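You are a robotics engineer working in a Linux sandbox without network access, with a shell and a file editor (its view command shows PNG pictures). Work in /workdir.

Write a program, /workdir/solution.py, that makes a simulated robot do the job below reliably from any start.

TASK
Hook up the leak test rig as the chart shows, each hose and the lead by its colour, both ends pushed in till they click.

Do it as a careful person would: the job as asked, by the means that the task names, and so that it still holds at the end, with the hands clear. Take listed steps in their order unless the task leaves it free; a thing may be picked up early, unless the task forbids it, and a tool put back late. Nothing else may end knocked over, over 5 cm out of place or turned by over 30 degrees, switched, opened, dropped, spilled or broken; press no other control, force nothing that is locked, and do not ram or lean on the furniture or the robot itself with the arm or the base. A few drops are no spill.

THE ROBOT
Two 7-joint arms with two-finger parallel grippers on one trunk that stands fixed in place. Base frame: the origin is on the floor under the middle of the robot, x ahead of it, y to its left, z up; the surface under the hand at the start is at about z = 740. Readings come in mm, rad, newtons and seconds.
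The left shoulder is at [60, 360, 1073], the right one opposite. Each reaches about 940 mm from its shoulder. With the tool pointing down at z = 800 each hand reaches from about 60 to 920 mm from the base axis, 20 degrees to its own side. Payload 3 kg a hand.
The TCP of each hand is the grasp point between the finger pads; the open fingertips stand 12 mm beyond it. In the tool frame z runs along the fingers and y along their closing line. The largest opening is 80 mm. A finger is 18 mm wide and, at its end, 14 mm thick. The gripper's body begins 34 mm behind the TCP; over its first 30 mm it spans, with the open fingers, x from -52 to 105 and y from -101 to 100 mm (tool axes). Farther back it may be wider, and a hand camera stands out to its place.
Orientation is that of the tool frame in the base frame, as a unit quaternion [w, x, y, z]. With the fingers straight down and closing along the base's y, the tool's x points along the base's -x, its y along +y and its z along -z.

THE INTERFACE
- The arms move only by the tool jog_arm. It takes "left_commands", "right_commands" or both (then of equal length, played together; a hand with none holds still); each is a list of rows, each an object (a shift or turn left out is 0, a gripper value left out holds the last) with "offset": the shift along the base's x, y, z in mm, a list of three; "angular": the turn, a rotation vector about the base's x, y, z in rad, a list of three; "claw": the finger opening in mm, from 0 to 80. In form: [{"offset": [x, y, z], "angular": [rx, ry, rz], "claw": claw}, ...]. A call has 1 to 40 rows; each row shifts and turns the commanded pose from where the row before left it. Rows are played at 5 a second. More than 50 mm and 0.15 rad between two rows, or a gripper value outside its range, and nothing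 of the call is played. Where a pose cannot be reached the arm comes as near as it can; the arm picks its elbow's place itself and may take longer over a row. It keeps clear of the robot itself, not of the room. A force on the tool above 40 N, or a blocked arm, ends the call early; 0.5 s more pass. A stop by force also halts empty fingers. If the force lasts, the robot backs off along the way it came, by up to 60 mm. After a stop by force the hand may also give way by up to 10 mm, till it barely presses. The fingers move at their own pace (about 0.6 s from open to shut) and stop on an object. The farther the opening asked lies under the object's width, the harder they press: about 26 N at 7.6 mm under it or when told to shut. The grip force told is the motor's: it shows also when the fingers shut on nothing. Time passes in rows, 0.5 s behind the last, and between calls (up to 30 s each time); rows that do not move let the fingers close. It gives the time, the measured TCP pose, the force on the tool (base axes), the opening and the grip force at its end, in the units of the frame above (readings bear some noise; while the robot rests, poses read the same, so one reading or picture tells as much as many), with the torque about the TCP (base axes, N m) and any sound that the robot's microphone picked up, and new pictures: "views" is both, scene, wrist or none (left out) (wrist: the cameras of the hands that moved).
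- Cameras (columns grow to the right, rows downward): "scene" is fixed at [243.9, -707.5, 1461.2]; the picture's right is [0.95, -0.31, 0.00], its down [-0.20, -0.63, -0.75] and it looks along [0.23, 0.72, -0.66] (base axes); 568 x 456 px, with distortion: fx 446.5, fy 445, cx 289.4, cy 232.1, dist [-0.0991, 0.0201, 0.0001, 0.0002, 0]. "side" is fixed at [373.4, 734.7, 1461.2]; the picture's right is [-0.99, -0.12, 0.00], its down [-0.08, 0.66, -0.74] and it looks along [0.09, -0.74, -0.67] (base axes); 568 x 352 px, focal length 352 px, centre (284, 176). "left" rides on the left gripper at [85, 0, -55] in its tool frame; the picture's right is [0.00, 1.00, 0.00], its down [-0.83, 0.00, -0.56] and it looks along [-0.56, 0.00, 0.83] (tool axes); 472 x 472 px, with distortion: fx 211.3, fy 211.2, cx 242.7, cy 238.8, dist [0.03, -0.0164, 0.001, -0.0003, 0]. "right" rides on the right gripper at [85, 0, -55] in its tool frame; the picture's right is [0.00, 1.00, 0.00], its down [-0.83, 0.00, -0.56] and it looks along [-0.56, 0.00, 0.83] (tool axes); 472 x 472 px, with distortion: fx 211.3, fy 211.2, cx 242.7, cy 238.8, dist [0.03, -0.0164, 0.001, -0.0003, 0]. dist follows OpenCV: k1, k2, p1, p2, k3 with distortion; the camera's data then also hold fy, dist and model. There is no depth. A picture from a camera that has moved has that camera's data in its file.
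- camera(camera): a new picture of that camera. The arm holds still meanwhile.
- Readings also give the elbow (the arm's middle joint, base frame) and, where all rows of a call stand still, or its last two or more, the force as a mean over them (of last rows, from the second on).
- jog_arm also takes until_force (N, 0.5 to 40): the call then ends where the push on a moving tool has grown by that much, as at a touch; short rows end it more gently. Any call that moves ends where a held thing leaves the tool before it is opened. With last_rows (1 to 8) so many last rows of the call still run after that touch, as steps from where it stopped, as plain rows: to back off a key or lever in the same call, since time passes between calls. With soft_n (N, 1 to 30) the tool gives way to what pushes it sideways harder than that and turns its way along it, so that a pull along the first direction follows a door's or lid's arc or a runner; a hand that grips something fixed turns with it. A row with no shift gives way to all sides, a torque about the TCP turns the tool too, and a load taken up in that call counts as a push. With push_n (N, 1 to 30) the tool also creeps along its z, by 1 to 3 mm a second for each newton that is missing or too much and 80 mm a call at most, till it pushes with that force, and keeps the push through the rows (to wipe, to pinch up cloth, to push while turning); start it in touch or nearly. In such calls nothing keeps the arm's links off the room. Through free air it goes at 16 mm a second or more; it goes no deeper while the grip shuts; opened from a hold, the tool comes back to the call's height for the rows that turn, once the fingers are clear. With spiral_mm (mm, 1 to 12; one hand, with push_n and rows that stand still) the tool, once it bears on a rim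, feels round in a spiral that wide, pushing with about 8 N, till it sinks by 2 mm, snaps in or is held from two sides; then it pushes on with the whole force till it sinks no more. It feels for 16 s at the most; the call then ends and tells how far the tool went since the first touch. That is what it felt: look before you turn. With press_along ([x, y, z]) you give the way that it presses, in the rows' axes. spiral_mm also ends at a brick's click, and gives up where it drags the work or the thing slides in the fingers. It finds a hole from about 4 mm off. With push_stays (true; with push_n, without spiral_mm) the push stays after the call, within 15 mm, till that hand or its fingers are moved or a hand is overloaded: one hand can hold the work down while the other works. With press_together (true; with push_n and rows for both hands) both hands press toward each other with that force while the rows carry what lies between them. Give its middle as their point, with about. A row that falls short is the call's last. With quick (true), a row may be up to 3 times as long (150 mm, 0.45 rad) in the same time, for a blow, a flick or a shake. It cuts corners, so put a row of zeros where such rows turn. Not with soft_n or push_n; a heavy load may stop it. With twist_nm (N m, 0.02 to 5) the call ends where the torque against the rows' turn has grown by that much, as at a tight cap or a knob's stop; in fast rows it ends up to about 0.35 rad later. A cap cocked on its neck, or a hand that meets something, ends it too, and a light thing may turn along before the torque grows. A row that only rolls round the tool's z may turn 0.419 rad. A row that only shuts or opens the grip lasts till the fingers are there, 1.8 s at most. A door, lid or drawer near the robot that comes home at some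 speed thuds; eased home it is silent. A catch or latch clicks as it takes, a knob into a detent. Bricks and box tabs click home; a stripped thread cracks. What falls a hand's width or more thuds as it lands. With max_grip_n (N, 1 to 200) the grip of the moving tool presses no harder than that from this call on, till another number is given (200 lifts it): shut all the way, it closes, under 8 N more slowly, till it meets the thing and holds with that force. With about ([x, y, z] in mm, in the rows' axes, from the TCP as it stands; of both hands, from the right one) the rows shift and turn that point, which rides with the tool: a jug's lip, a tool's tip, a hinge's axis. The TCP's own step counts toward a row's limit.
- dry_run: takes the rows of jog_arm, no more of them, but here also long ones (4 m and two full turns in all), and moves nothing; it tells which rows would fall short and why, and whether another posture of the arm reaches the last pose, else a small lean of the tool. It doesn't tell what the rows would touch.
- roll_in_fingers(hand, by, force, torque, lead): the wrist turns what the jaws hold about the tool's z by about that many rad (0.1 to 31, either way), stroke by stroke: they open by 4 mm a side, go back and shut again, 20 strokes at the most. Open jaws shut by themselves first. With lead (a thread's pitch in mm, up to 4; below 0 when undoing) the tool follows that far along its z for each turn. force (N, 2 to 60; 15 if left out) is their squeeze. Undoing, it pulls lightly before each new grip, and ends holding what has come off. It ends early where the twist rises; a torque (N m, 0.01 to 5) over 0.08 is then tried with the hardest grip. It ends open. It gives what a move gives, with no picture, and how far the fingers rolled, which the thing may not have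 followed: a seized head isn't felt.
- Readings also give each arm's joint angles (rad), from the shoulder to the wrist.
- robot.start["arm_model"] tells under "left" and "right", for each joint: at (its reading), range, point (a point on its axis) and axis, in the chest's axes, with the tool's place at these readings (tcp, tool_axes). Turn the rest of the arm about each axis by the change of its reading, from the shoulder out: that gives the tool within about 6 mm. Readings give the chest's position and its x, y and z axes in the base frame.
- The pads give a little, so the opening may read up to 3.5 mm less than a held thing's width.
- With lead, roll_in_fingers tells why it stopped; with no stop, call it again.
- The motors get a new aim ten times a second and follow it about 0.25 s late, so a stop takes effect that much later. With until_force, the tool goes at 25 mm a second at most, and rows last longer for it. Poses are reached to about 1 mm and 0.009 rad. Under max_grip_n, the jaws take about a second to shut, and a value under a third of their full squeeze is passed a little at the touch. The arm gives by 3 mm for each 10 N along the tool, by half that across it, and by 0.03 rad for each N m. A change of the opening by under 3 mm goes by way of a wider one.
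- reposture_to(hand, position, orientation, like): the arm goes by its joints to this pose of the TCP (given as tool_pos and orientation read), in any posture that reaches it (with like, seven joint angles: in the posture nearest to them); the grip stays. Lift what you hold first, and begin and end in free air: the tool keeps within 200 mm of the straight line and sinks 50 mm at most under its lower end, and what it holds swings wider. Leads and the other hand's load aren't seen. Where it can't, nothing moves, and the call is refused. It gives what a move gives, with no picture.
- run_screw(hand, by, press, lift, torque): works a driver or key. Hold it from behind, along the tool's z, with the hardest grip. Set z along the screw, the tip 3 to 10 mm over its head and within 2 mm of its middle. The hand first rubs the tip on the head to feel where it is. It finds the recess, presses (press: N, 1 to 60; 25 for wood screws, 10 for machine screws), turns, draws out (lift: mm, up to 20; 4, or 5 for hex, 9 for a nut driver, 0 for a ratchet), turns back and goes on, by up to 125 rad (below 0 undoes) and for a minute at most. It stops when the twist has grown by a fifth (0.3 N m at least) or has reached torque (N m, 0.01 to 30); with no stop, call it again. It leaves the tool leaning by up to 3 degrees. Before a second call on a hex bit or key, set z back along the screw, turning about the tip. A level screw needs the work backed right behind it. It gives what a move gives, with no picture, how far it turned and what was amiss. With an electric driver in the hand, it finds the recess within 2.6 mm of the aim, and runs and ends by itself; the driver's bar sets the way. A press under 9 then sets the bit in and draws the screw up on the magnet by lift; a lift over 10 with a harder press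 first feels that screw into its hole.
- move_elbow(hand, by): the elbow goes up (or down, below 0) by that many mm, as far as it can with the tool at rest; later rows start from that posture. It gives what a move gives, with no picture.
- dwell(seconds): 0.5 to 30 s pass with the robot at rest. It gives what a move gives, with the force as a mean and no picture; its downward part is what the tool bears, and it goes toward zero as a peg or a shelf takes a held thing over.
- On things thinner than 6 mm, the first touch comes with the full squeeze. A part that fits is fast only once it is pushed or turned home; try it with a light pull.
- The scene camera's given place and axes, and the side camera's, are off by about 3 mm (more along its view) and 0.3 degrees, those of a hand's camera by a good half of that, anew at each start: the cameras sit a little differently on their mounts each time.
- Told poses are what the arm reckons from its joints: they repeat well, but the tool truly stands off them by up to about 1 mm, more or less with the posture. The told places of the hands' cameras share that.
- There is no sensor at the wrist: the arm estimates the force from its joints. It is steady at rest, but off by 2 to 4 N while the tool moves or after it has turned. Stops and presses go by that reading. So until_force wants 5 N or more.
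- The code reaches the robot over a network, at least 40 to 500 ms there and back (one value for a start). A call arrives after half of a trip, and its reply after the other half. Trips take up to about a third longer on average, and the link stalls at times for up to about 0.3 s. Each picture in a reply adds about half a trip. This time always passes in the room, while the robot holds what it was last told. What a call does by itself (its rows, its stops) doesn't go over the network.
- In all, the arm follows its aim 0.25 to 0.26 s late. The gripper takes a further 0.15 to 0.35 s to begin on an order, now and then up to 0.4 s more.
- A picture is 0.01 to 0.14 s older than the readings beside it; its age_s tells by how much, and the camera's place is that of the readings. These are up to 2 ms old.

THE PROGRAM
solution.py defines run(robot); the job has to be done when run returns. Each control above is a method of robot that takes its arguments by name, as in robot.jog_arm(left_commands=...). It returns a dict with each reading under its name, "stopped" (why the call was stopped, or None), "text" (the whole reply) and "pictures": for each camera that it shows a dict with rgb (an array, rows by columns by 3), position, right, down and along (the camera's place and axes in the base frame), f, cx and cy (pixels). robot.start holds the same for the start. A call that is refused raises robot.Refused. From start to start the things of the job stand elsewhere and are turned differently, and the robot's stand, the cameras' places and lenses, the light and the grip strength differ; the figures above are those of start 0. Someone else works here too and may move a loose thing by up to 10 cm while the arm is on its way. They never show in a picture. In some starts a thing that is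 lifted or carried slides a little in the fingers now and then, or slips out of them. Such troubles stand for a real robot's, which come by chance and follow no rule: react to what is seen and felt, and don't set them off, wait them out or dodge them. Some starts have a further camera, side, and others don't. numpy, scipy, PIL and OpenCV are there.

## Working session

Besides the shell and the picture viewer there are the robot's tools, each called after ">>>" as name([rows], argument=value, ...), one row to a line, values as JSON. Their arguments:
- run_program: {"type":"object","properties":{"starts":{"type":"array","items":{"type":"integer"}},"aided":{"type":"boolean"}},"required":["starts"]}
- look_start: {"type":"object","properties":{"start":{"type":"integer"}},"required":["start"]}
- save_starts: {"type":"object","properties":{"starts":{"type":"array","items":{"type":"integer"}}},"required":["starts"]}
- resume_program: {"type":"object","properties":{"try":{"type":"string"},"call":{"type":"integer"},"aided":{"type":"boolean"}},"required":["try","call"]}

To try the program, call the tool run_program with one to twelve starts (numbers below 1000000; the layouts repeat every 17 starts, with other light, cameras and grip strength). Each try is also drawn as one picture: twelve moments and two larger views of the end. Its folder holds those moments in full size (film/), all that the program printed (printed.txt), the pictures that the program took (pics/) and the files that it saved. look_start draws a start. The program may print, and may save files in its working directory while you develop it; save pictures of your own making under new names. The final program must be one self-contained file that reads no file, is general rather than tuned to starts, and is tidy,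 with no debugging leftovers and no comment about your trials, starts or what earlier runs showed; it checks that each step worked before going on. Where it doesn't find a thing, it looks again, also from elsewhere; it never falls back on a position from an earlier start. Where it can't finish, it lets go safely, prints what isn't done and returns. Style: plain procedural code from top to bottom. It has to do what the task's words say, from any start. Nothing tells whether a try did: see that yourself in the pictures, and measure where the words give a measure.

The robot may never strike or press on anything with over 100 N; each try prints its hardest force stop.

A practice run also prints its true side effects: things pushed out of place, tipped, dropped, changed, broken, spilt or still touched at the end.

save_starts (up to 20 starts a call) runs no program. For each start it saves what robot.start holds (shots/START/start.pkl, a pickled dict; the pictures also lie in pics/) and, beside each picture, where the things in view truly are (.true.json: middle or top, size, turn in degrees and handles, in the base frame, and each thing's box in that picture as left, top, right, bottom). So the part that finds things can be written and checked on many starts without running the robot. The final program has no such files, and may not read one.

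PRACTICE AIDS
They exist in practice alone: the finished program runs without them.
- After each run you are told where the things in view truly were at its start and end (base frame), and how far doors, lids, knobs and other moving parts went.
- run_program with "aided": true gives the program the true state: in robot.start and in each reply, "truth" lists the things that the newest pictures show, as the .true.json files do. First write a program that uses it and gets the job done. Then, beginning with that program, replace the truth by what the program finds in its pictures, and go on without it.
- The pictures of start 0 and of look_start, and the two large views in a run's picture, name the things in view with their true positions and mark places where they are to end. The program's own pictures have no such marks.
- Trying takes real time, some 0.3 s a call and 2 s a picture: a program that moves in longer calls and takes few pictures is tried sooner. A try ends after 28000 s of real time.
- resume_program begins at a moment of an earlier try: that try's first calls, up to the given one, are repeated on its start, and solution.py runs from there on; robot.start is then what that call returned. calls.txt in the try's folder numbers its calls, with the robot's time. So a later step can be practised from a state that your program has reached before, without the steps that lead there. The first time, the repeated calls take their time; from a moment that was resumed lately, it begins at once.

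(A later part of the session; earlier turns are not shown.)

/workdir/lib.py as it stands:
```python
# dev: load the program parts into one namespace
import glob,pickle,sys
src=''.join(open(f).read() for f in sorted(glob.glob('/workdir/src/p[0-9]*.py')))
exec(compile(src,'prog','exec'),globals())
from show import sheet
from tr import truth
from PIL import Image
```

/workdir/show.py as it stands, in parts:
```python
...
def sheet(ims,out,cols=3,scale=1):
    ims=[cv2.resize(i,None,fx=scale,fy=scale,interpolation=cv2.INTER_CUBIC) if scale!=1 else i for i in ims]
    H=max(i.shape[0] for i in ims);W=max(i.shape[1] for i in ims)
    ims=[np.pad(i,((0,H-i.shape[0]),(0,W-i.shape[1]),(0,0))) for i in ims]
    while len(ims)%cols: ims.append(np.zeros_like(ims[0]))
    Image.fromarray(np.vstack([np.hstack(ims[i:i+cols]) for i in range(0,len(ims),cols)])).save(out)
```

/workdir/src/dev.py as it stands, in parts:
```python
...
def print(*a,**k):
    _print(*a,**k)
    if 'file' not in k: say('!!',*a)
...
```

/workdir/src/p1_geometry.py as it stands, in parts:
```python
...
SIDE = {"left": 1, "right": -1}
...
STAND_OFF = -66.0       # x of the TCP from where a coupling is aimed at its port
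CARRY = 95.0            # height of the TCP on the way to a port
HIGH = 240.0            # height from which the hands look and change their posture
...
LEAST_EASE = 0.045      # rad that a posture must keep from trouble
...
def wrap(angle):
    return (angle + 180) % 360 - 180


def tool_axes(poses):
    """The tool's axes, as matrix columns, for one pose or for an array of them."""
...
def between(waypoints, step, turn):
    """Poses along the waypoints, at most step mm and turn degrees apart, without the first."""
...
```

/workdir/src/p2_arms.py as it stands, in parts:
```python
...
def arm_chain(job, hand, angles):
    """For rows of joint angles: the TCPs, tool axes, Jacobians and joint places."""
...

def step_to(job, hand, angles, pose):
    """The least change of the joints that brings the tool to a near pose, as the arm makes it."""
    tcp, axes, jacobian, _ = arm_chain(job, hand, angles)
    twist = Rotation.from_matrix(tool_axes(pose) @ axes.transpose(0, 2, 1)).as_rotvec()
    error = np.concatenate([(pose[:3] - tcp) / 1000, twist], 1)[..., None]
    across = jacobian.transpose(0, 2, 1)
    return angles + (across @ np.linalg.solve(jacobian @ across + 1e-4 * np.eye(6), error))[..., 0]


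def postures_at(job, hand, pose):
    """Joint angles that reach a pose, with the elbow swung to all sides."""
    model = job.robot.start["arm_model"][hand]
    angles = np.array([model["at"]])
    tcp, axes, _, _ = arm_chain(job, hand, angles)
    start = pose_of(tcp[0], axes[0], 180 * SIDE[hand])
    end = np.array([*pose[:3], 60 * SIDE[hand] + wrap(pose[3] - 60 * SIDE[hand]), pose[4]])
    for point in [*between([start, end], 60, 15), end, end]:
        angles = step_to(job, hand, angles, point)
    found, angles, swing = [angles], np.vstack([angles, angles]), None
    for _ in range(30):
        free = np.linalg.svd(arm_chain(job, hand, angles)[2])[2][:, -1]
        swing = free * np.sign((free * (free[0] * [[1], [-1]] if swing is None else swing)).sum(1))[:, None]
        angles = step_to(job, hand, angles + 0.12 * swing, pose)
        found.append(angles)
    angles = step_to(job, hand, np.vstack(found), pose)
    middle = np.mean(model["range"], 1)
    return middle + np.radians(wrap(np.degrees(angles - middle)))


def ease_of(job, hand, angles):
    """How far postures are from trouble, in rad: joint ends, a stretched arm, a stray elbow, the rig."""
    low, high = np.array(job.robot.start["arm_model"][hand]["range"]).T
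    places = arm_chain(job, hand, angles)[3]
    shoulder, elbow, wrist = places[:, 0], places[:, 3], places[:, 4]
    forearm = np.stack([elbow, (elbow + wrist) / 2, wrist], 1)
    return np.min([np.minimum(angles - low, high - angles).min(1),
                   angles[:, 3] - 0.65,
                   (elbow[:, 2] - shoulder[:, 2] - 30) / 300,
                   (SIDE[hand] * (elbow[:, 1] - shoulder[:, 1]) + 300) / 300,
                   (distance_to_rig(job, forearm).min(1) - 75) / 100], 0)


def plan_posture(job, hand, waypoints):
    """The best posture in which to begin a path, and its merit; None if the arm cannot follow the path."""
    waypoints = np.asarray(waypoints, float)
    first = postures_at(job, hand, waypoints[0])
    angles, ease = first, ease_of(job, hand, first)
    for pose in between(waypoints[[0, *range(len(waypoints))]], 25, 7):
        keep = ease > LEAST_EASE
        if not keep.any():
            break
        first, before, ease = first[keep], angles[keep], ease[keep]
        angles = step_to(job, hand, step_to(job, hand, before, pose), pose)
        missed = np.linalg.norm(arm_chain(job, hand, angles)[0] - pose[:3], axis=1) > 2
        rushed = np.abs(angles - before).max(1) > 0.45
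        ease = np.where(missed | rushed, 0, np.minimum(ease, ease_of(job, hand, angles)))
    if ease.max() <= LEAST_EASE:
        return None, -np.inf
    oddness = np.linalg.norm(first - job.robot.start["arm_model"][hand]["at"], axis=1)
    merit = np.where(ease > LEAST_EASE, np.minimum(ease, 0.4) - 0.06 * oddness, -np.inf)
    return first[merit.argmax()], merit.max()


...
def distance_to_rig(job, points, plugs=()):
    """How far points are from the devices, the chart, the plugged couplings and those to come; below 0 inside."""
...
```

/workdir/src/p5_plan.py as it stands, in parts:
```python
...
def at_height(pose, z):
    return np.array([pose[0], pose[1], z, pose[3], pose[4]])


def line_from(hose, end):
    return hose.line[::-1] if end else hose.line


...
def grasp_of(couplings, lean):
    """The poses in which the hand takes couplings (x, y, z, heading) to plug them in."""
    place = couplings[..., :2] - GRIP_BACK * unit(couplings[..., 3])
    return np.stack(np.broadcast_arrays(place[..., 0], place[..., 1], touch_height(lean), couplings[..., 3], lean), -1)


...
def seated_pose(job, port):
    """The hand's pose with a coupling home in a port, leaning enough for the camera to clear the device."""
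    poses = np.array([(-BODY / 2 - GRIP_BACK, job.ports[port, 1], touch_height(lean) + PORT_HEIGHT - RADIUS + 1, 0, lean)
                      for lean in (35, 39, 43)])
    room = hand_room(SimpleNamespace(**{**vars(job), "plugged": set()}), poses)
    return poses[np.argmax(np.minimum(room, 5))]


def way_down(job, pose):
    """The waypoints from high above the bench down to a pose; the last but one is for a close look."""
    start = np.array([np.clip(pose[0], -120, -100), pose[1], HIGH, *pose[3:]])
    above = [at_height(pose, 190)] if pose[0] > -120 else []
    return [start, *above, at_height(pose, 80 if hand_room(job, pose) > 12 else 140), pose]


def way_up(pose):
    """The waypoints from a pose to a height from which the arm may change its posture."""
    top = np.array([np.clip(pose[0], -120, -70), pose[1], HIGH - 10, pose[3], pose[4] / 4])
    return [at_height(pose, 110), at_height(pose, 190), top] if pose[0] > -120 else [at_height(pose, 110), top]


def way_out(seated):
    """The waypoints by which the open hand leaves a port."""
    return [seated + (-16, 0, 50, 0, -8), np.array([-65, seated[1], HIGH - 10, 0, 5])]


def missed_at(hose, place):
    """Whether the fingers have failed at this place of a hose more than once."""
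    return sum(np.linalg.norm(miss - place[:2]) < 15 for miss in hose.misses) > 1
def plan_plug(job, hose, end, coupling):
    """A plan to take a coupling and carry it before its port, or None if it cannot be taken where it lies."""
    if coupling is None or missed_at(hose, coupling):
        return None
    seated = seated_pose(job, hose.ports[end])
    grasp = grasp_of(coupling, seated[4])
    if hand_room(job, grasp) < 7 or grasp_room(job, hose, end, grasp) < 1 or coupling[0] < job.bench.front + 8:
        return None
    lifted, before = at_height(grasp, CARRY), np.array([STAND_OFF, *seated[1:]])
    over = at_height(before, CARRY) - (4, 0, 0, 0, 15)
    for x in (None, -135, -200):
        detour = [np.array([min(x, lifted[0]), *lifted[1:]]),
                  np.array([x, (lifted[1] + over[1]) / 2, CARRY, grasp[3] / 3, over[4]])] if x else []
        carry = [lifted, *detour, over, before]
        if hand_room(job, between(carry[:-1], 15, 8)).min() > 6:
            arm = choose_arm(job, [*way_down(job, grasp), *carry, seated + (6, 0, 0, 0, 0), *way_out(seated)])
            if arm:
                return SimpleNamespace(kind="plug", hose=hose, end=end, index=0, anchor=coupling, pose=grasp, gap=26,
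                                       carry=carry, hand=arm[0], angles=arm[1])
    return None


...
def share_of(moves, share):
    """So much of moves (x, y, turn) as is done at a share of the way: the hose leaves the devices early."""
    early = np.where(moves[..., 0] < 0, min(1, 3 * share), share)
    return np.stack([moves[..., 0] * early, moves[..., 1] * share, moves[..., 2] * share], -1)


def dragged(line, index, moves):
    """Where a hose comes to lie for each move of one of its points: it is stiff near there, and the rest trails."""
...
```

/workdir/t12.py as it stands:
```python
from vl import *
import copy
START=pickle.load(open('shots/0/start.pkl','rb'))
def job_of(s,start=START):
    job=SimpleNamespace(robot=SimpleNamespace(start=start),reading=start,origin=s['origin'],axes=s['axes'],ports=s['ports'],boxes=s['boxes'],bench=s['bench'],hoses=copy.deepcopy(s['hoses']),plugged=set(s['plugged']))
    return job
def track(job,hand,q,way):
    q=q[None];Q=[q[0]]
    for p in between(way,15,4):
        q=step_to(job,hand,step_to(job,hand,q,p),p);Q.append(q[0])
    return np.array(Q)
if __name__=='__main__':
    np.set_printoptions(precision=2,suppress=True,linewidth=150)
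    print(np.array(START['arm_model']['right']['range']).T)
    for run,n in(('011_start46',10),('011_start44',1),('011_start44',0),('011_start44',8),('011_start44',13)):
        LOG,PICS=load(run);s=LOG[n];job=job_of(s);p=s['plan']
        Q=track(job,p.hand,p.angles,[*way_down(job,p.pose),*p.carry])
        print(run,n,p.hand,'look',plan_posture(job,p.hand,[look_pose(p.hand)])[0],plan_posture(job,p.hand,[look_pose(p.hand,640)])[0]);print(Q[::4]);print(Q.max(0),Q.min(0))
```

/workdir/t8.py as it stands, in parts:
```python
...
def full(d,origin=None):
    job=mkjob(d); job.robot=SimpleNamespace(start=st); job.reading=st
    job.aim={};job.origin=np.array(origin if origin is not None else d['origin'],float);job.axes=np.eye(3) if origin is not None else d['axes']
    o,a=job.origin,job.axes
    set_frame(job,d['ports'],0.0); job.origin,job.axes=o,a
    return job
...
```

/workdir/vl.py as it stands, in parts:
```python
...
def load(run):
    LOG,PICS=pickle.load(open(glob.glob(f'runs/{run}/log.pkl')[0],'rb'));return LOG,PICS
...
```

```bash
cd /workdir && cat > t15.py <<'E'
from t12 import *
np.set_printoptions(precision=2,suppress=True,linewidth=170)
job=SimpleNamespace(robot=SimpleNamespace(start=START),reading=START,origin=np.array([0,0,740.]),axes=np.eye(3))
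R=sum([pickle.load(open(f,'rb'))[0] for f in glob.glob('runs/013_*/data.pkl')],[])
free=[];bad=[]
for r in R:
    for q0,m,q,dev in r['steps']: (free if dev<.02 else bad).append((r['hand'],m))
if __name__=='__main__':
  print(len(R),'refused',sum('refused' in r for r in R),len(free),len(bad))
  for r in R:
    if 'refused' in r: print('REF',r['hand'][0],r['before'],r['asked'],r['pose'].round(),r['refused'][:40])
  print('posture dev',np.percentile([np.abs(r['got']-r['asked']).max() for r in R if 'got' in r],[50,75,90,95,100]))
  for r in R:
    if r['steps'] and r['steps'][-1][3]>.05:
        q0,m,q,dev=[s for s in r['steps'] if s[3]>.02][0];pl=arm_chain(job,r['hand'],m[None])[3][0]
        print(r['hand'][0],len(r['steps']),m,round(dev,2),(pl[4]-pl[0]).round(),r['pose'][2:].round())
E
python t15.py
```

```text
144 refused 0 833 151
posture dev [0.05 0.07 0.09 0.12 0.18]
l 5 [ 1.33 -0.67 -1.19  2.94 -1.16  1.36 -0.21] 0.08 [238. -40.  20.] [134. 102.  35.]
l 4 [ 1.47 -0.75 -1.31  2.92 -1.11  0.83  0.71] 0.09 [244. -49.  13.] [139. 153.   0.]
r 3 [ 0.7  -1.1  -1.46  2.87 -1.34  1.14 -0.4 ] 0.36 [ 200. -174.   10.] [ 136. -134.    0.]
r 5 [ 0.52 -1.33 -1.29  2.93 -1.17  1.14 -3.44] 0.07 [ 165. -177.   55.] [210.  33.  15.]
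r 3 [-1.82  1.1   1.46  2.83 -1.92  0.55 -2.48] 0.03 [271. -61. -37.] [166.  34.  35.]
r 3 [ 0.97 -1.06 -1.39  2.89 -1.26  1.12 -0.32] 0.18 [239. -99.  23.] [ 149. -122.    0.]
r 13 [ 1.4   0.33 -2.28  2.97 -2.27  0.16 -0.22] 0.21 [ 145. -183.    1.] [115. -87.  35.]
r 1 [-1.78  1.3   1.74  2.83 -1.32  1.36 -2.57] 0.34 [276. -21.  39.] [165.  27.   0.]
r 3 [-0.17  0.2  -0.36  2.75 -1.21 -0.13 -2.13] 0.03 [ 257. -154.  -63.] [ 82. -17.  15.]
l 3 [-1.62  0.86  1.79  2.84 -1.32  1.55 -0.28] 0.24 [270. -47.  29.] [143.  94.  35.]
l 3 [-1.92  0.84  1.89  2.88 -1.19  1.19 -0.4 ] 0.1 [260.  10.  38.] [150. 101.  15.]
l 5 [ 1.36 -1.19 -1.23  2.89 -1.73  1.51 -1.16] 0.25 [252. -11.  67.] [210.  44.  35.]
l 10 [ 1.54 -0.13 -2.43  2.82 -1.9   0.11 -1.16] 0.03 [178. 214. -49.] [75. 57. 15.]
r 3 [ 1.63 -1.   -1.6   2.84 -1.54  1.25 -0.43] 0.81 [272.  35. -21.] [ 92. -79.  15.]
r 6 [-1.92  0.89  1.55  2.88 -2.2   0.69 -1.61] 0.27 [252. -67. -26.] [139.  -2.  35.]
r 11 [ 1.69  0.34 -1.45  2.88 -2.65 -0.18  0.86] 0.03 [256.  50. -42.] [ 76. -62.  15.]
r 4 [-1.23  1.16  1.5   2.86 -1.52  1.16 -0.69] 0.05 [247. 107. -30.] [ 96. -49.   0.]
r 12 [-0.56  0.29  1.19  2.66  2.04 -0.24  0.84] 0.02 [269. 197. -22.] [96. 46. 15.]
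l 4 [ 1.24 -1.03 -1.37  2.89 -1.24  1.09  1.3 ] 0.13 [256.  28.  25.] [ 151. -161.    0.]
l 4 [ 0.55 -1.28 -1.29  2.92 -1.23  1.35 -1.  ] 0.11 [174. 174.  56.] [182. 104.   0.]
l 4 [-2.05  0.99  1.8   2.85 -1.42  0.92 -2.18] 0.32 [262.  71.  37.] [183.   3.  15.]
l 3 [-2.2   1.06  1.49  2.85 -1.48  1.06  1.66] 0.04 [228. 149. -32.] [  94. -120.    0.]
l 8 [-1.71  0.23  2.12  2.91 -1.12  0.47 -1.04] 0.03 [ 231. -105.   -8.] [114.  37.  15.]
r 11 [-1.56 -0.09  1.22  2.94 -2.6   0.37 -0.08] 0.15 [227. -84. -36.] [ 77. -46.  35.]
r 1 [-1.3   0.99  1.59  2.83 -1.35  1.03 -2.09] 0.47 [264.  96.  -8.] [118.  24.   0.]
l 3 [ 0.49 -0.99 -1.46  2.87 -1.3   1.04 -2.64] 0.25 [162. 211.   6.] [132.  18.   0.]
l 4 [ 0.44 -1.29 -1.29  2.89 -1.43  1.19 -2.25] 0.32 [156. 200.  59.] [207.  36.  15.]
l 10 [-1.13 -0.3   1.61  2.88 -2.6  -0.14  0.52] 0.3 [ 237. -112.  -35.] [78. 32. 15.]
l 11 [-2.    0.28  2.15  2.92  2.47 -0.18  0.15] 0.09 [247. -42.  -2.] [109. -37.  15.]
l 7 [-1.9   1.31  1.97  2.92 -1.13  1.4  -0.07] 0.08 [238.  13.  83.] [209. 117.   0.]
l 6 [-1.49 -0.34  1.62  2.93 -0.86  0.36 -0.68] 0.11 [244. -17. -43.] [81. 86. 35.]
l 9 [ 0.99 -0.22 -0.93  2.81  2.53  0.12  0.19] 0.04 [285. -15.  17.] [131. -26.  35.]
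r 5 [ 1.79 -1.06 -1.44  2.84 -1.57  1.08 -1.7 ] 0.14 [258.  99.  20.] [156.   8.  15.]
r 5 [-2.05  1.23  1.9   2.87 -1.17  1.33 -2.92] 0.03 [249. -62.  70.] [196.  35.   0.]
r 6 [ 0.41 -1.23 -1.14  2.94 -1.35  1.34 -1.45] 0.14 [ 157. -170.   81.] [211. -80.  15.]
l 1 [ 0.98  0.1  -0.2   2.74  2.18 -0.11  1.38] 0.07 [ 217. -214.  -35.] [ 93. -20.  15.]
l 11 [-2.33  0.13  1.93  2.91  2.44 -0.04  0.31] 0.41 [233.  94. -27.] [84.  2. 15.]
l 11 [ 1.21  0.51 -2.27  2.94 -1.34 -0.47 -1.8 ] 0.03 [119. 212.  38.] [213.  50.  35.]
r 2 [-1.34  0.88  1.71  2.84 -1.21  0.96 -2.33] 0.14 [254. 105.  12.] [138.  36.   0.]
r 4 [ 0.04 -0.42 -1.05  2.91 -1.94  0.52 -1.1 ] 0.25 [ 138. -213.   17.] [157. -75.  35.]
r 6 [-1.96  1.35  1.93  2.9  -1.16  1.18 -3.21] 0.11 [242. -40.  79.] [234.  58.  15.]
l 10 [-1.14 -0.62  1.5   2.97  2.51  0.31  1.47] 0.66 [224. -57. -30.] [128.  19.  35.]
l 5 [-1.93  0.99  1.8   2.85 -1.85  0.78 -1.85] 0.26 [267.  38.  35.] [213.  -2.  35.]
l 5 [-1.43  0.14  1.26  2.63  2.44 -0.28  0.84] 0.02 [339.  61.   8.] [126.  21.  15.]
l 5 [ 0.74 -1.02 -1.27  2.92 -1.15  1.1  -2.47] 0.03 [213. 123.  41.] [167.   9.   0.]
l 2 [-1.98  1.21  1.73  2.83 -1.49  1.08 -2.4 ] 0.48 [268.  75.  34.] [184.  -9.  15.]
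r 4 [-1.94  1.19  2.06  2.9  -1.28  1.24 -1.81] 0.1 [238.  -7.  96.] [234. -15.  15.]
r 3 [ 1.15 -0.8  -1.73  2.86 -1.55  0.54 -2.85] 0.04 [ 239. -118.  -51.] [104.  31.  15.]
l 4 [ 0.56 -0.28 -1.23  2.67 -2.43 -0.01 -1.2 ] 0.06 [252. 209.  41.] [186.  14.  35.]
l 4 [ 1.36 -1.02 -1.34  2.9  -1.24  1.35 -0.1 ] 0.2 [255.  -8.  30.] [140. 111.  15.]
l 9 [ 0.53 -1.1  -1.18  3.   -1.11  1.16 -2.51] 0.09 [175. 133.  52.] [177.  14.   0.]
r 3 [-2.    1.3   2.02  2.88 -1.34  1.38 -1.71] 0.14 [241. -41. 100.] [236. -28.  15.]
r 5 [-1.07  0.8   1.51  2.86 -1.12  1.4   0.32] 0.38 [232. 138. -33.] [  82. -108.   35.]
r 4 [ 0.79 -0.88 -1.36  2.85 -1.91  0.72 -1.7 ] 0.02 [ 229. -147.   25.] [195. -27.  35.]
r 6 [ 0.6  -0.66 -0.88  2.94 -1.63  0.47 -1.7 ] 0.09 [226. -70.  59.] [229. -17.  35.]
l 12 [-2.24  0.62  2.04  2.88  2.62 -0.17 -0.39] 0.68 [256.  57.  42.] [158. -37.  35.]
l 6 [ 1.3  -1.12 -1.71  2.81 -1.55  1.1  -0.63] 0.02 [272.  74. -45.] [81. 90.  0.]
l 3 [ 1.87  0.74 -1.57  2.68 -2.59 -0.31  0.77] 0.08 [ 313. -101.    8.] [135.  53.  35.]
l 9 [-1.64 -0.6   1.39  2.92 -2.51 -0.07  0.52] 0.06 [238.  77.  -8.] [112.  77.  35.]
l 6 [-0.93  0.03  0.38  2.56  2.43  0.07  0.62] 0.03 [309. 189.  30.] [153.  26.  35.]
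l 3 [ 1.29 -0.72 -1.55  2.84 -1.59  0.82 -1.24] 0.56 [270.  55. -16.] [109.  46.  15.]
r 6 [ 1.15 -0.81 -1.12  2.94 -1.24  1.05 -0.94] 0.08 [238.   8.  45.] [164. -65.  15.]
r 4 [-1.83  0.62  1.58  2.82  2.01 -0.08 -0.02] 0.02 [276. -55. -16.] [96. 46. 35.]
r 1 [-0.33 -0.2  -0.22  2.68 -2.04 -0.17 -1.4 ] 0.07 [ 270. -168.   72.] [227. -12.  35.]
l 2 [-1.58  0.94  1.75  2.83 -1.85  0.63 -2.01] 0.12 [273. -47.  25.] [210. -31.  35.]
l 6 [-1.01  0.21  0.31  2.68 -2.35 -0.26 -2.04] 0.02 [249. 207. -55.] [ 89. -32.  15.]
l 4 [ 0.89 -1.13 -1.38  2.87 -1.32  0.94 -2.95] 0.08 [235. 124.  32.] [187. -25.  15.]
l 4 [ 0.97 -0.74 -1.55  2.87 -1.22  0.52 -3.27] 0.23 [232. 127. -20.] [136. -39.  15.]
l 1 [ 2.23  0.16 -1.93  2.61  1.81 -0.1   1.75] 0.07 [ 328. -108.   45.] [217.   6.  35.]
l 3 [ 0.4  -0.41 -1.28  2.87 -1.57  0.93 -0.67] 0.2 [174. 203.   1.] [125. 116.  35.]
l 7 [ 0.57 -0.33 -0.59  3.   -1.74  0.57 -0.83] 0.09 [223.   0.   8.] [137.  42.  35.]
r 2 [-1.21  1.29  1.82  2.85 -1.35  1.62 -0.36] 0.34 [232. 136.  56.] [168. -65.  15.]
r 6 [ 1.49 -1.27 -1.29  2.92 -1.21  1.6   0.09] 0.11 [241.  39.  53.] [ 164. -112.   15.]
r 3 [ 1.56 -1.08 -1.29  2.89 -1.3   1.4  -0.45] 0.11 [250.  61.  47.] [159. -78.  15.]
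l 10 [-1.97  0.32  1.63  2.89  2.51 -0.16 -0.44] 0.05 [246.  76. -30.] [ 83. -40.  15.]
```

```bash
cd /workdir
cat > t16.py <<'E'
from vl import *
import time
def transitions(pat):
    T=[]
    for f in sorted(glob.glob(f'runs/{pat}/log.pkl')):
        LOG,_=pickle.load(open(f,'rb'));txt=open(f.replace('.pkl','.txt')).read().split('\n#')
        for n,(a,b) in enumerate(zip(LOG,LOG[1:])):
            p=a['plan']
            if p is None or p.kind=='plug' or '!! Looking' in txt[n] or n>=len(LOG)-2: continue
            h0,h1=a['hoses'][p.hose.colour],b['hoses'][p.hose.colour]
            if h1.line is None or abs(len(h0.line)-len(h1.line))>5: continue
            l0,l1=line_from(h0,p.end),line_from(h1,p.end)
            T.append(dict(name=f'{f[9:16]} {n} {h0.colour[:3]} {p.kind[:4]}{p.index}',l0=l0,l1=l1,index=p.index,kind=p.kind,mv=(p.carry[-1]-p.carry[0])[[0,1,3]],pl=h0.ports[1-p.end] in a['plugged'],colour=h0.colour))
    return T
N=12
def nodes_of(line): return np.interp(np.linspace(0,len(line)-1,N+1),np.arange(len(line)),line@(1,1j))
def rod(line,index,moves,kind,plugged,K=3000,Wc=3,lift=100,mem=0.5,steps=8,its=3,rel=1):
    start=nodes_of(line);length=np.abs(np.diff(start));angles=np.unwrap(np.angle(np.diff(start)))
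    at=index*N/(len(line)-1);first=min(int(at),N-1)
    held=[round(at)] if kind=='rake' else [first,first+1]
    middle=line[index]@(1,1j)
    bend=np.diff(np.eye(N+2)[2:],axis=0);rest=mem*np.diff(angles)
    state=np.tile(np.r_[start[0].real,start[0].imag,angles],(len(moves),1))
    chain=np.tile(start,(len(moves),1));below=np.tri(N+1,N,-1)
    load=np.r_[Wc,np.ones(N-1),Wc]
    for step in range(1,steps+1+rel):
        before=chain;goal=chain.copy();fixed=np.zeros(N+1);grip=load
        if plugged: fixed[-2:]=5;goal[:,-2:]=start[-2:]
        if step<=steps:
            x,y,turn=share_of(moves,step/steps).T[...,None]
            goal[:,held]=middle+x+1j*y+(start[held]-middle)*np.exp(1j*np.radians(turn));fixed[held]=50
            if kind!='rake': grip=load*np.clip(np.abs(np.arange(N+1)-at)*40/lift-.5,0.02,1)
        for it in range(its):
            links=length*np.exp(1j*state[:,2:])
            J=np.concatenate([np.broadcast_to([1,1j],(len(moves),N+1,2)),1j*below*links[:,None]],2)
            w=fixed+grip/(np.abs(chain-before)+(1 if it else 10))
            A=J.conj().transpose(0,2,1)*w[:,None]
            state=state+np.linalg.solve((A@J).real+K*bend.T@bend,(A@(goal-chain)[...,None]).real-K*((state@bend.T-rest)@bend)[...,None])[...,0]
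            chain=state[:,:1]+1j*state[:,1:2]+(length*np.exp(1j*state[:,2:]))@below.T
    return chain
def err(T,f):
    E=[]
    for t in T:
        c=f(t);g=nodes_of(t['l1'])
        E.append((np.abs(c-g).mean(),abs(c[0]-g[0]),abs(wrap(np.degrees(np.angle(c[0]-c[1])-np.angle(g[0]-g[1]))))))
    return np.array(E)
if __name__=='__main__':
    T=transitions('0*');print(len(T));np.set_printoptions(precision=1,suppress=True)
    show=lambda n,E:print(n,np.median(E,0),E.mean(0))
    for sub in('black','other'):
        S=[t for t in T if (t['colour']=='black')==(sub=='black')];print(sub,len(S))
        show('ftl',err(S,lambda t:nodes_of(dragged(t['l0'],t['index'],t['mv'][None])[0])))
        for K in(100,300,1000,3000):
          for mem in(0,.5,1):
            show(f'K{K} mem{mem}',err(S,lambda t:rod(t['l0'],t['index'],t['mv'][None],t['kind'],t['pl'],K=K,mem=mem)[0]))
E
python t16.py
```

```text
Traceback (most recent call last):
  File "/workdir/t16.py", line 48, in <module>
    T=transitions('0*');print(len(T));np.set_printoptions(precision=1,suppress=True)
  File "/workdir/t16.py", line 6, in transitions
    LOG,_=pickle.load(open(f,'rb'));txt=open(f.replace('.pkl','.txt')).read().split('\n#')
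    ^^^^^
ValueError: too many values to unpack (expected 2)
```

```bash
cd /workdir && sed -i "s|for f in sorted(glob.glob(f'runs/{pat}/log.pkl')):|for f in sorted(f for f in glob.glob(f'runs/{pat}/log.pkl') if f[5:8]>='011'):|" t16.py && python t16.py
```

```text
48
black 17
ftl [29.8 14.1 15.3] [29.6 28.7 16.4]
K100 mem0 [22.2 18.9 13.6] [22.6 21.8 17.6]
K100 mem0.5 [16.8 16.9 13.2] [21.5 22.1 17.1]
K100 mem1 [16.8 16.1 12.6] [21.  22.6 17.5]
K300 mem0 [19.5 19.2  5.2] [18.7 20.8 13. ]
K300 mem0.5 [15.9 17.6  5.6] [16.5 21.2 12.7]
K300 mem1 [12.7 16.1  9.3] [15.5 22.3 14.5]
K1000 mem0 [27.4 21.9 12.9] [30.8 39.6 27.9]
K1000 mem0.5 [18.1 17.1  8.5] [23.2 32.4 22. ]
K1000 mem1 [17.9 15.1 10.4] [19.7 29.3 20.7]
K3000 mem0 [52.3 49.4 23.2] [50.7 55.1 34.5]
K3000 mem0.5 [28.7 22.1 12.2] [32.7 38.  24. ]
K3000 mem1 [28.6 24.9 12.4] [26.5 36.6 21.6]
other 31
ftl [16.9  5.8  2.9] [23.9 14.  10.6]
K100 mem0 [10.4  5.1  5.5] [18.9 13.2 10.6]
K100 mem0.5 [10.4  5.4  5.7] [19.1 13.7 10.5]
K100 mem1 [10.2  5.7  4.4] [19.3 14.2 10.1]
K300 mem0 [8.7 5.8 3.2] [12.6  9.4  9.1]
K300 mem0.5 [8.3 5.7 3.1] [12.4  9.5  9.2]
K300 mem1 [9.6 6.  3.3] [12.5  9.8  9.3]
K1000 mem0 [8.  5.4 3.8] [11.  10.1  6.1]
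K1000 mem0.5 [8.2 5.7 4.1] [10.9 11.2  6.6]
K1000 mem1 [7.4 5.8 3.8] [11.  12.7  7.3]
K3000 mem0 [9.  5.7 3.1] [11.5 16.7  7.5]
K3000 mem0.5 [8.3 5.2 3. ] [10.7 15.1  7.2]
K3000 mem1 [7.4 5.7 3. ] [11.2 18.8  8.9]
```

```bash
cd /workdir && cat > t17.py <<'E'
from t16 import *
T=transitions('0*');np.set_printoptions(precision=1,suppress=True)
show=lambda n,E:print(n,np.median(E,0),E.mean(0))
base=dict(Wc=3,lift=100,mem=.5,steps=8,its=3,rel=1)
def f(t,k=1,**o): return rod(t['l0'],t['index'],t['mv'][None],t['kind'],t['pl'],K=k*(300 if t['colour']=='black' else 900),**{**base,**o})[0]
show('base',err(T,f))
for o in [dict(k=.7),dict(k=1.4),dict(Wc=1.5),dict(Wc=2),dict(Wc=5),dict(lift=50),dict(lift=160),dict(mem=0.2),dict(mem=.8),dict(steps=6),dict(steps=16),dict(its=2),dict(its=6),dict(rel=0),dict(rel=3),dict(steps=6,its=2,rel=0)]:
    show(str(o),err(T,lambda t:f(t,**o)))
ims=[]
for t in T:
    if t['kind']=='coupling' and t['colour']!='black' and not t['pl']: continue
    im=np.full((110,300,3),255,np.uint8);c0=(t['l0'].mean(0)+t['l1'].mean(0))[1]/2
    for c,col in((t['l0']@(1,1j),(170,170,170)),(t['l1']@(1,1j),(0,0,0)),(f(t),(255,0,0))):
        P=np.stack([150-(c.imag-c0)/3,10-c.real/3],1).astype(int);cv2.polylines(im,[P],False,col,1,cv2.LINE_AA);cv2.circle(im,tuple(P[0].tolist()),3,col,-1)
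    cv2.putText(im,t['name'],(2,10),0,.35,(0,0,200));im[-1]=0;im[:,-1]=0;ims.append(im)
sheet(ims,'v/a.png',4)
t=T[10];t0=time.time();rod(t['l0'],t['index'],np.tile(t['mv'],(300,1)),t['kind'],t['pl']);print(time.time()-t0)
E
python t17.py
```

```text
base [8.7 6.6 4.9] [12.9 14.5  9. ]
{'k': 0.7} [9.2 7.  4.5] [13.1 13.2  9.3]
{'k': 1.4} [9.4 6.6 4.7] [13.3 17.6 10.8]
{'Wc': 1.5} [9.5 7.4 4.2] [14.  19.8 12.3]
{'Wc': 2} [8.9 7.3 3.8] [13.6 18.4 11.1]
{'Wc': 5} [8.5 7.  4.8] [12.7 12.7  9.5]
{'lift': 50} [8.7 6.6 4.8] [12.8 13.3  9. ]
{'lift': 160} [9.4 6.5 5. ] [13.7 18.8 12.5]
{'mem': 0.2} [8.6 6.4 4.1] [13.3 13.8  8.5]
{'mem': 0.8} [9.3 6.9 5.3] [12.7 15.2  9.6]
{'steps': 6} [8.6 6.6 5.5] [12.9 14.4  9.1]
{'steps': 16} [9.6 6.8 4.8] [13.3 15.   9.1]
{'its': 2} [9.1 6.8 5.1] [13.2 14.   8.8]
{'its': 6} [8.6 6.7 4.7] [12.7 15.4  9.3]
{'rel': 0} [10.4  6.8  4.2] [14.  13.7 11.2]
{'rel': 3} [8.5 6.1 4.4] [12.3 15.1  8.7]
{'steps': 6, 'its': 2, 'rel': 0} [10.7  7.   5.3] [14.5 13.5 11.6]
0.03754615783691406
```

View /workdir/v/a.png

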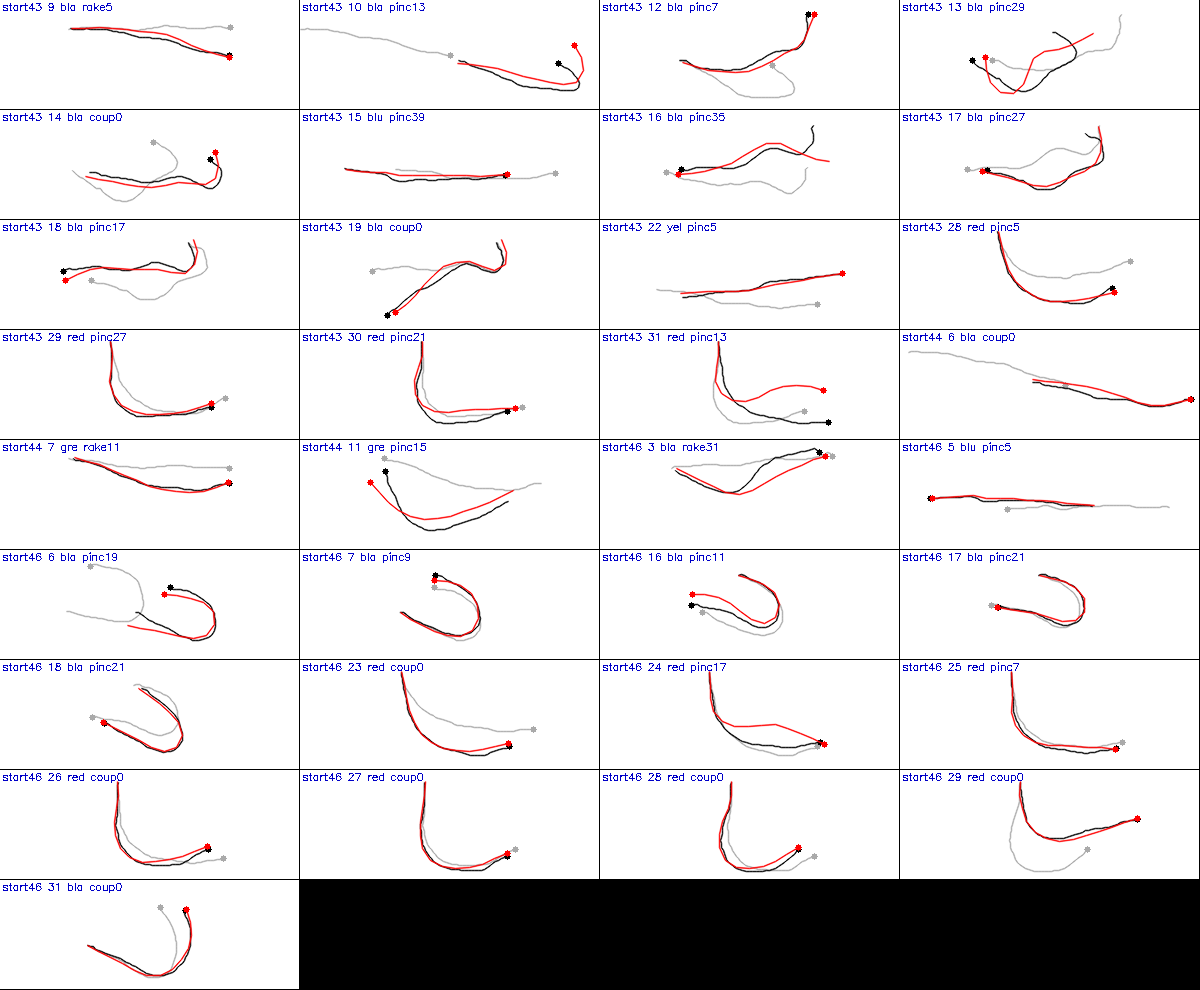

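```bash
cd /workdir
python - <<'E'
import re
s=open('src/p2_arms.py').read()
a=s.index('def postures_at');b=s.index('def plan_posture')
s=s[:a]+'''def postures_at(job, hand, pose):
    """Joint angles that reach a pose, found from beginnings all over the joints' ranges."""
    low, high = np.array(job.robot.start["arm_model"][hand]["range"]).T
    angles = np.random.default_rng(0).uniform(low, high, (400, 7))
    angles[:, 3] = 2.3
    for _ in range(14):
        change = step_to(job, hand, angles, pose) - angles
        angles = angles + change / np.maximum(np.abs(change).max(1, keepdims=True) / 0.7, 1)
    angles = (low + high) / 2 + np.radians(wrap(np.degrees(angles - (low + high) / 2)))
    return angles[np.abs(change).max(1) < 0.005]


def ease_of(job, hand, angles):
    """How far postures are from trouble, in rad."""
    low, high = np.array(job.robot.start["arm_model"][hand]["range"]).T
    tcp, axes, jacobian, places = arm_chain(job, hand, angles)
    shoulder, elbow, wrist = places[:, 0], places[:, 3], places[:, 4]
    forearm = np.stack([elbow, (elbow + wrist) / 2, wrist], 1)
    corners = tcp[:, None] + np.array([(0, 100, -60), (0, -100, -60), (110, 0, -70)]) @ axes.transpose(0, 2, 1)
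    folded = 2.84 + 0.15 * (np.abs(angles[:, 4]) < 0.6)
    return np.min([np.minimum(angles - low, high - angles).min(1),                       # a joint's end
                   angles[:, 3] - 0.65,                                                  # arm stretched
                   2 * (folded - angles[:, 3]),                                          # forearm at the shoulder
                   (np.linalg.norm((corners - shoulder[:, None])[..., :2], axis=2).min(1) - 125) / 200,
                   4 * np.linalg.svd(jacobian, compute_uv=False)[:, -1] - 0.1,           # singular posture
                   (elbow[:, 2] - shoulder[:, 2] - 30) / 300,                            # elbow low
                   (SIDE[hand] * (elbow[:, 1] - shoulder[:, 1]) + 300) / 300,            # elbow at the other arm
                   (distance_to_rig(job, forearm).min(1) - 75) / 100], 0)


'''+s[b:]
s=s.replace('''    angles, ease = first, ease_of(job, hand, first)
    for pose in between(waypoints[[0, *range(len(waypoints))]], 25, 7):
        keep = ease > LEAST_EASE
        if not keep.any():
            break
''','''    angles, ease = first, np.ones(len(first))
    for pose in between(waypoints[[0, *range(len(waypoints))]], 25, 7):
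        keep = ease > LEAST_EASE
        if not keep.any():
            return None, -np.inf
''')
open('src/p2_arms.py','w').write(s)
s=open('src/p5_plan.py').read()
a=s.index('def way_down');b=s.index('def way_out')
s=s[:a]+'''def way_up(pose):
    """The waypoints from a pose on the bench to a height at which the arm may change its posture."""
    top = np.array([np.clip(pose[0], -100, -70), pose[1], HIGH - 10, pose[3], pose[4] / 4])
    if pose[0] > -120:
        return [at_height(pose, 80 if pose[0] < -90 else 140), at_height(pose, 190), top]
    return [at_height(pose, 40), at_height(0.7 * pose + 0.3 * top, 85), top]


def way_down(pose):
    return [*way_up(pose)[::-1], pose]


'''+s[b:]
s=s.replace('way_down(job, ','way_down(')
s=s.replace('lifted, before = at_height(grasp, CARRY), np.array','lifted, before = at_height(grasp, CARRY) - (0, 0, 0, 0, 15 * (grasp[0] < -120)), np.array')
open('src/p5_plan.py','w').write(s)
E
cat > t18.py <<'E'
from t15 import *
sv=lambda h,q:np.linalg.svd(arm_chain(job,h,q[None])[2],compute_uv=False)[0,-1]
print('bad',np.sort([sv(h,q) for h,q in bad if q[3]<2.8]).round(3))
print('free',np.percentile([sv(h,q) for h,q in free if q[3]<2.8],[0,2,10,25,50,90]).round(3))
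import time
LOG,PICS=load('011_start46');job=job_of(LOG[0])
for h in job.hoses.values(): h.line=None;h.ends=[None,None]
def row(colour,end,heads,Ys):
  hose=job.hoses[colour];hose.line=np.zeros((20,2))+999
  for head in heads:
    o=f'{colour}{end} h{head:4d}: '
    for X in(-245,-200,-160,-120):
        for Y in Ys:
            p=plan_plug(job,hose,end,np.array([X,Y,8.5,head]));o+=p.hand[0] if p else '.'
        o+=' | '
    print(o,flush=True)
for org in((509,-63,740),(509,86,740)):
    job.origin=np.array(org,float);print(org);t=time.time()
    row('red',1,(-110,-85,-60,-20),range(-200,-520,-60))
    row('yellow',1,(110,85,60,20),range(200,520,60))
    row('red',0,(90,50),range(-120,130,80));row('blue',0,(-90,-50),range(-120,130,80))
    print(time.time()-t)
E
python t18.py
```

```text
bad [0.01 0.01 0.01 0.02 0.02 0.02 0.02 0.02 0.02 0.02 0.02 0.03 0.03 0.03 0.03 0.03 0.03 0.03 0.03 0.03 0.04 0.04 0.04 0.04 0.05 0.05 0.05 0.05 0.05 0.06 0.06 0.06 0.07
 0.07 0.07 0.07 0.13]
free [0.02 0.03 0.06 0.07 0.1  0.15]
(509, -63, 740)
red1 h-110: ...... | ...... | ...... | .....r | 
red1 h -85: ...... | ...... | ...... | r....r | 
red1 h -60: ...... | ...... | ...... | .....r | 
red1 h -20: ...... | ...... | ...... | .....r | 
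yellow1 h 110: lrr... | ll.... | llll.. | ....l. | 
yellow1 h  85: rrrrr. | lrrrr. | lllr.. | llll.. | 
yellow1 h  60: rrrrr. | lrrrr. | llrrr. | lllrr. | 
yellow1 h  20: rrrrr. | rrrrr. | lrrrr. | lrrrr. | 
red0 h  90: llll | llll | llll | llll | 
red0 h  50: llll | llll | llll | llll | 
blue0 h -90: rrrr | rrrr | rrrr | rrrr | 
blue0 h -50: llrr | lrrr | lrrr | rrrr | 
87.77744221687317
(509, 86, 740)
red1 h-110: rrl... | rrr... | rrrr.. | ....rr | 
red1 h -85: rllll. | rrlll. | rrrll. | rrrrr. | 
red1 h -60: rllll. | rllll. | rrlll. | rrrll. | 
red1 h -20: lllll. | lllll. | rllll. | rrlll. | 
yellow1 h 110: ...... | ...... | ...... | ...... | 
yellow1 h  85: ...... | ...... | ...... | .....l | 
yellow1 h  60: ...... | ...... | ...... | .....l | 
yellow1 h  20: ...... | ...... | ...... | ...... | 
red0 h  90: lllr | llll | llll | llll | 
red0 h  50: llrr | llrr | lllr | llll | 
blue0 h -90: rrrr | rrrr | rrrr | rrr. | 
blue0 h -50: rrrr | rrrr | rrrr | rrrr | 
92.89976978302002
```

```bash
cd /workdir && python - <<'E'
s=open('src/p2_arms.py').read()
a=s.index('def step_to');b=s.index('def ease_of')
s=s[:a]+'''def step_to(job, hand, angles, pose):
    """The least change of the joints that brings the tool to a near pose, as the arm makes it."""
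    low, high = np.array(job.robot.start["arm_model"][hand]["range"]).T
    tcp, axes, jacobian, _ = arm_chain(job, hand, angles)
    twist = Rotation.from_matrix(tool_axes(pose) @ axes.transpose(0, 2, 1)).as_rotvec()
    error = np.concatenate([(pose[:3] - tcp) / 1000, twist], 1)[..., None]
    change, at_end = np.zeros_like(angles), np.zeros(angles.shape, bool)
    for _ in range(2):
        across = jacobian.transpose(0, 2, 1) * ~at_end[..., None]
        left = error - jacobian @ change[..., None]
        change = change + (across @ np.linalg.solve(jacobian @ across + 1e-4 * np.eye(6), left))[..., 0]
        change = change / np.maximum(np.abs(change).max(1, keepdims=True) / 0.7, 1)
        at_end = (angles + change < low) | (angles + change > high)
        change = np.clip(angles + change, low, high) - angles
    return angles + change


def postures_at(job, hand, pose):
    """Joint angles that reach a pose, found from beginnings all over the joints' ranges."""
    low, high = np.array(job.robot.start["arm_model"][hand]["range"]).T
    angles = np.random.default_rng(0).uniform(low, high, (400, 7))
    angles[:, 3] = 2.3
    for _ in range(14):
        before, angles = angles, step_to(job, hand, angles, pose)
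    return angles[(np.abs(angles - before).max(1) < 0.005) & (np.minimum(angles - low, high - angles).min(1) > 0.05)]


'''+s[b:]
s=s.replace('''[np.minimum(angles - low, high - angles).min(1),                       # a joint's end''','''[np.minimum(angles - low, high - angles).min(1) + 0.06,                # a joint's end''')
s=s.replace('''        missed = np.linalg.norm(arm_chain(job, hand, angles)[0] - pose[:3], axis=1) > 2
''','''        tcp, axes, _, _ = arm_chain(job, hand, angles)
        missed = np.linalg.norm(tcp - pose[:3], axis=1) + 100 * np.abs(axes - tool_axes(pose)).max((1, 2)) > 2
''')
open('src/p2_arms.py','w').write(s)
E
sed -i '/^print(.bad/d;/^print(.free/d;/row(.red.,0/d' t18.py
sed -i "s/^    row('red',1.*/    org[1]<0 and row('red',1,(-110,-85,-60,-20),range(-200,-520,-60))/; s/^    row('yellow',1.*/    org[1]>0 and row('yellow',1,(110,85,60,20),range(200,520,60))/; s/for org in((509,-63,740),/for org in((509,-63,740),(509,-113,740),/" t18.py; python t18.py
```

```text
(509, -63, 740)
red1 h-110: ...... | ...... | ...... | ...... | 
red1 h -85: ...... | ...... | ...... | r...rr | 
red1 h -60: ...... | ...... | ...... | .....r | 
red1 h -20: ...... | ...... | ...... | .....r | 
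40.725592851638794
(509, -113, 740)
red1 h-110: ...... | ...... | .....r | ....rr | 
red1 h -85: ...... | ...... | .....r | ...rrr | 
red1 h -60: ...... | ...... | .....r | ....rr | 
red1 h -20: ...... | ...... | .....r | ....rr | 
38.79702925682068
(509, 86, 740)
yellow1 h 110: ...... | ...... | ...... | ...... | 
yellow1 h  85: ...... | ...... | ...... | .....l | 
yellow1 h  60: ...... | ...... | ...... | .....l | 
yellow1 h  20: ...... | ...... | ...... | .....l | 
42.61486339569092
```

```bash
cd /workdir && cat > t19.py <<'E'
from t12 import *
np.set_printoptions(precision=2,suppress=True,linewidth=190)
def terms(job,hand,angles):
    low, high = np.array(job.robot.start["arm_model"][hand]["range"]).T
    tcp, axes, jacobian, places = arm_chain(job, hand, angles)
    shoulder, elbow, wrist = places[:, 0], places[:, 3], places[:, 4]
    forearm = np.stack([elbow, (elbow + wrist) / 2, wrist], 1)
    corners = tcp[:, None] + np.array([(0, 100, -60), (0, -100, -60), (110, 0, -70)]) @ axes.transpose(0, 2, 1)
    folded = 2.84 + 0.15 * (np.abs(angles[:, 4]) < 0.6)
    return dict(lim=np.minimum(angles - low, high - angles).min(1) + 0.06,fold=2 * (folded - angles[:, 3]),corner=(np.linalg.norm((corners - shoulder[:, None])[..., :2], axis=2).min(1) - 125) / 200,
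      sing=4 * np.linalg.svd(jacobian, compute_uv=False)[:, -1] - 0.1,low=(elbow[:, 2] - shoulder[:, 2] - 30) / 300,inw=(SIDE[hand] * (elbow[:, 1] - shoulder[:, 1]) + 300) / 300,rig=(distance_to_rig(job, forearm).min(1) - 75) / 100)
def why(job,hand,way):
    way=np.array(way,float);q=postures_at(job,hand,way[0])
    for pose in between(way[[0,*range(len(way))]],25,7):
        b=q;q=step_to(job,hand,step_to(job,hand,q,pose),pose);T=terms(job,hand,q)
        tcp,axes,_,_=arm_chain(job,hand,q)
        T['miss']=1.-(np.linalg.norm(tcp - pose[:3], axis=1) + 100 * np.abs(axes - tool_axes(pose)).max((1, 2)) > 2);T['rush']=1.-(np.abs(q-b).max(1)>.45)
        ok=np.min(list(T.values()),0)>LEAST_EASE
        if (~ok).any(): print(pose.round(),ok.sum(),{k:int((v<=LEAST_EASE).sum()) for k,v in T.items() if (v<=LEAST_EASE).any()},q[~ok][0] if ok.sum()<30 else '')
        q=q[ok]
        if not len(q): return
    print('OK',len(q))
def plugway(job,port,c):
    seated=seated_pose(job,port);grasp=grasp_of(np.array(c),seated[4])
    lifted, before = at_height(grasp, CARRY) - (0, 0, 0, 0, 15 * (grasp[0] < -120)), np.array([STAND_OFF, *seated[1:]])
    over = at_height(before, CARRY) - (4, 0, 0, 0, 15)
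    return [*way_down(grasp),lifted,over,before,seated+(6,0,0,0,0),*way_out(seated)]
if __name__=='__main__':
    LOG,PICS=load('011_start46');job=job_of(LOG[0])
    why(job,'right',plugway(job,9,(-160,-380,8,-60)))
    why(job,'right',plugway(job,9,(-160,-500,8,-60)))
    why(job,'right',plugway(job,9,(-160,-500,8,-60))[-5:])
E
python t19.py
```

```text
[-100. -374.  230.  -60.    9.] 102 {'fold': 30, 'low': 27, 'inw': 20} 
[-106. -374.  209.  -60.   11.] 57 {'fold': 45, 'inw': 5} 
[-113. -374.  189.  -60.   14.] 6 {'fold': 51} [-2.1   1.37  1.83  2.86 -1.5   1.51 -1.31]
[-119. -374.  168.  -60.   17.] 0 {'fold': 6} [-0.91 -0.54  1.01  3.01  0.58  0.35 -2.57]
[-100. -494.  230.  -60.    9.] 132 {'low': 23} 
[-106. -494.  209.  -60.   11.] 127 {'low': 5} 
[-113. -494.  189.  -60.   14.] 97 {'fold': 23, 'low': 3, 'inw': 7} 
[-119. -494.  168.  -60.   17.] 71 {'fold': 25, 'low': 1} 
[-125. -494.  147.  -60.   19.] 11 {'fold': 58, 'sing': 4} [ 1.75  0.25 -2.14  2.97  0.17  0.04 -2.64]
[-132. -494.  126.  -60.   22.] 0 {'fold': 11, 'sing': 11, 'miss': 2, 'rush': 2} [-1.81 -0.22  1.5   2.98  0.44 -0.11 -2.81]
[ -70. -314.   95.    0.   20.] 125 {'fold': 35, 'sing': 1, 'low': 14, 'inw': 13} 
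[ -69. -314.   83.    0.   25.] 83 {'fold': 4, 'miss': 32, 'rush': 23} 
[ -67. -314.   71.    0.   30.] 69 {'fold': 14, 'miss': 14, 'rush': 5} 
[ -66. -314.   58.    0.   35.] 67 {'inw': 2} 
[ -43. -314.  133.    0.   23.] 37 {'sing': 25, 'miss': 30, 'rush': 25} 
[ -48. -314.  157.    0.   18.] 21 {'sing': 2, 'miss': 16, 'rush': 11} [ 0.71 -0.22 -0.46  2.78  1.75 -0.11  1.66]
[ -54. -314.  181.    0.   14.] 20 {'miss': 1} [-1.33 -0.87  1.42  2.74  1.39  0.85  2.08]
OK 20
```

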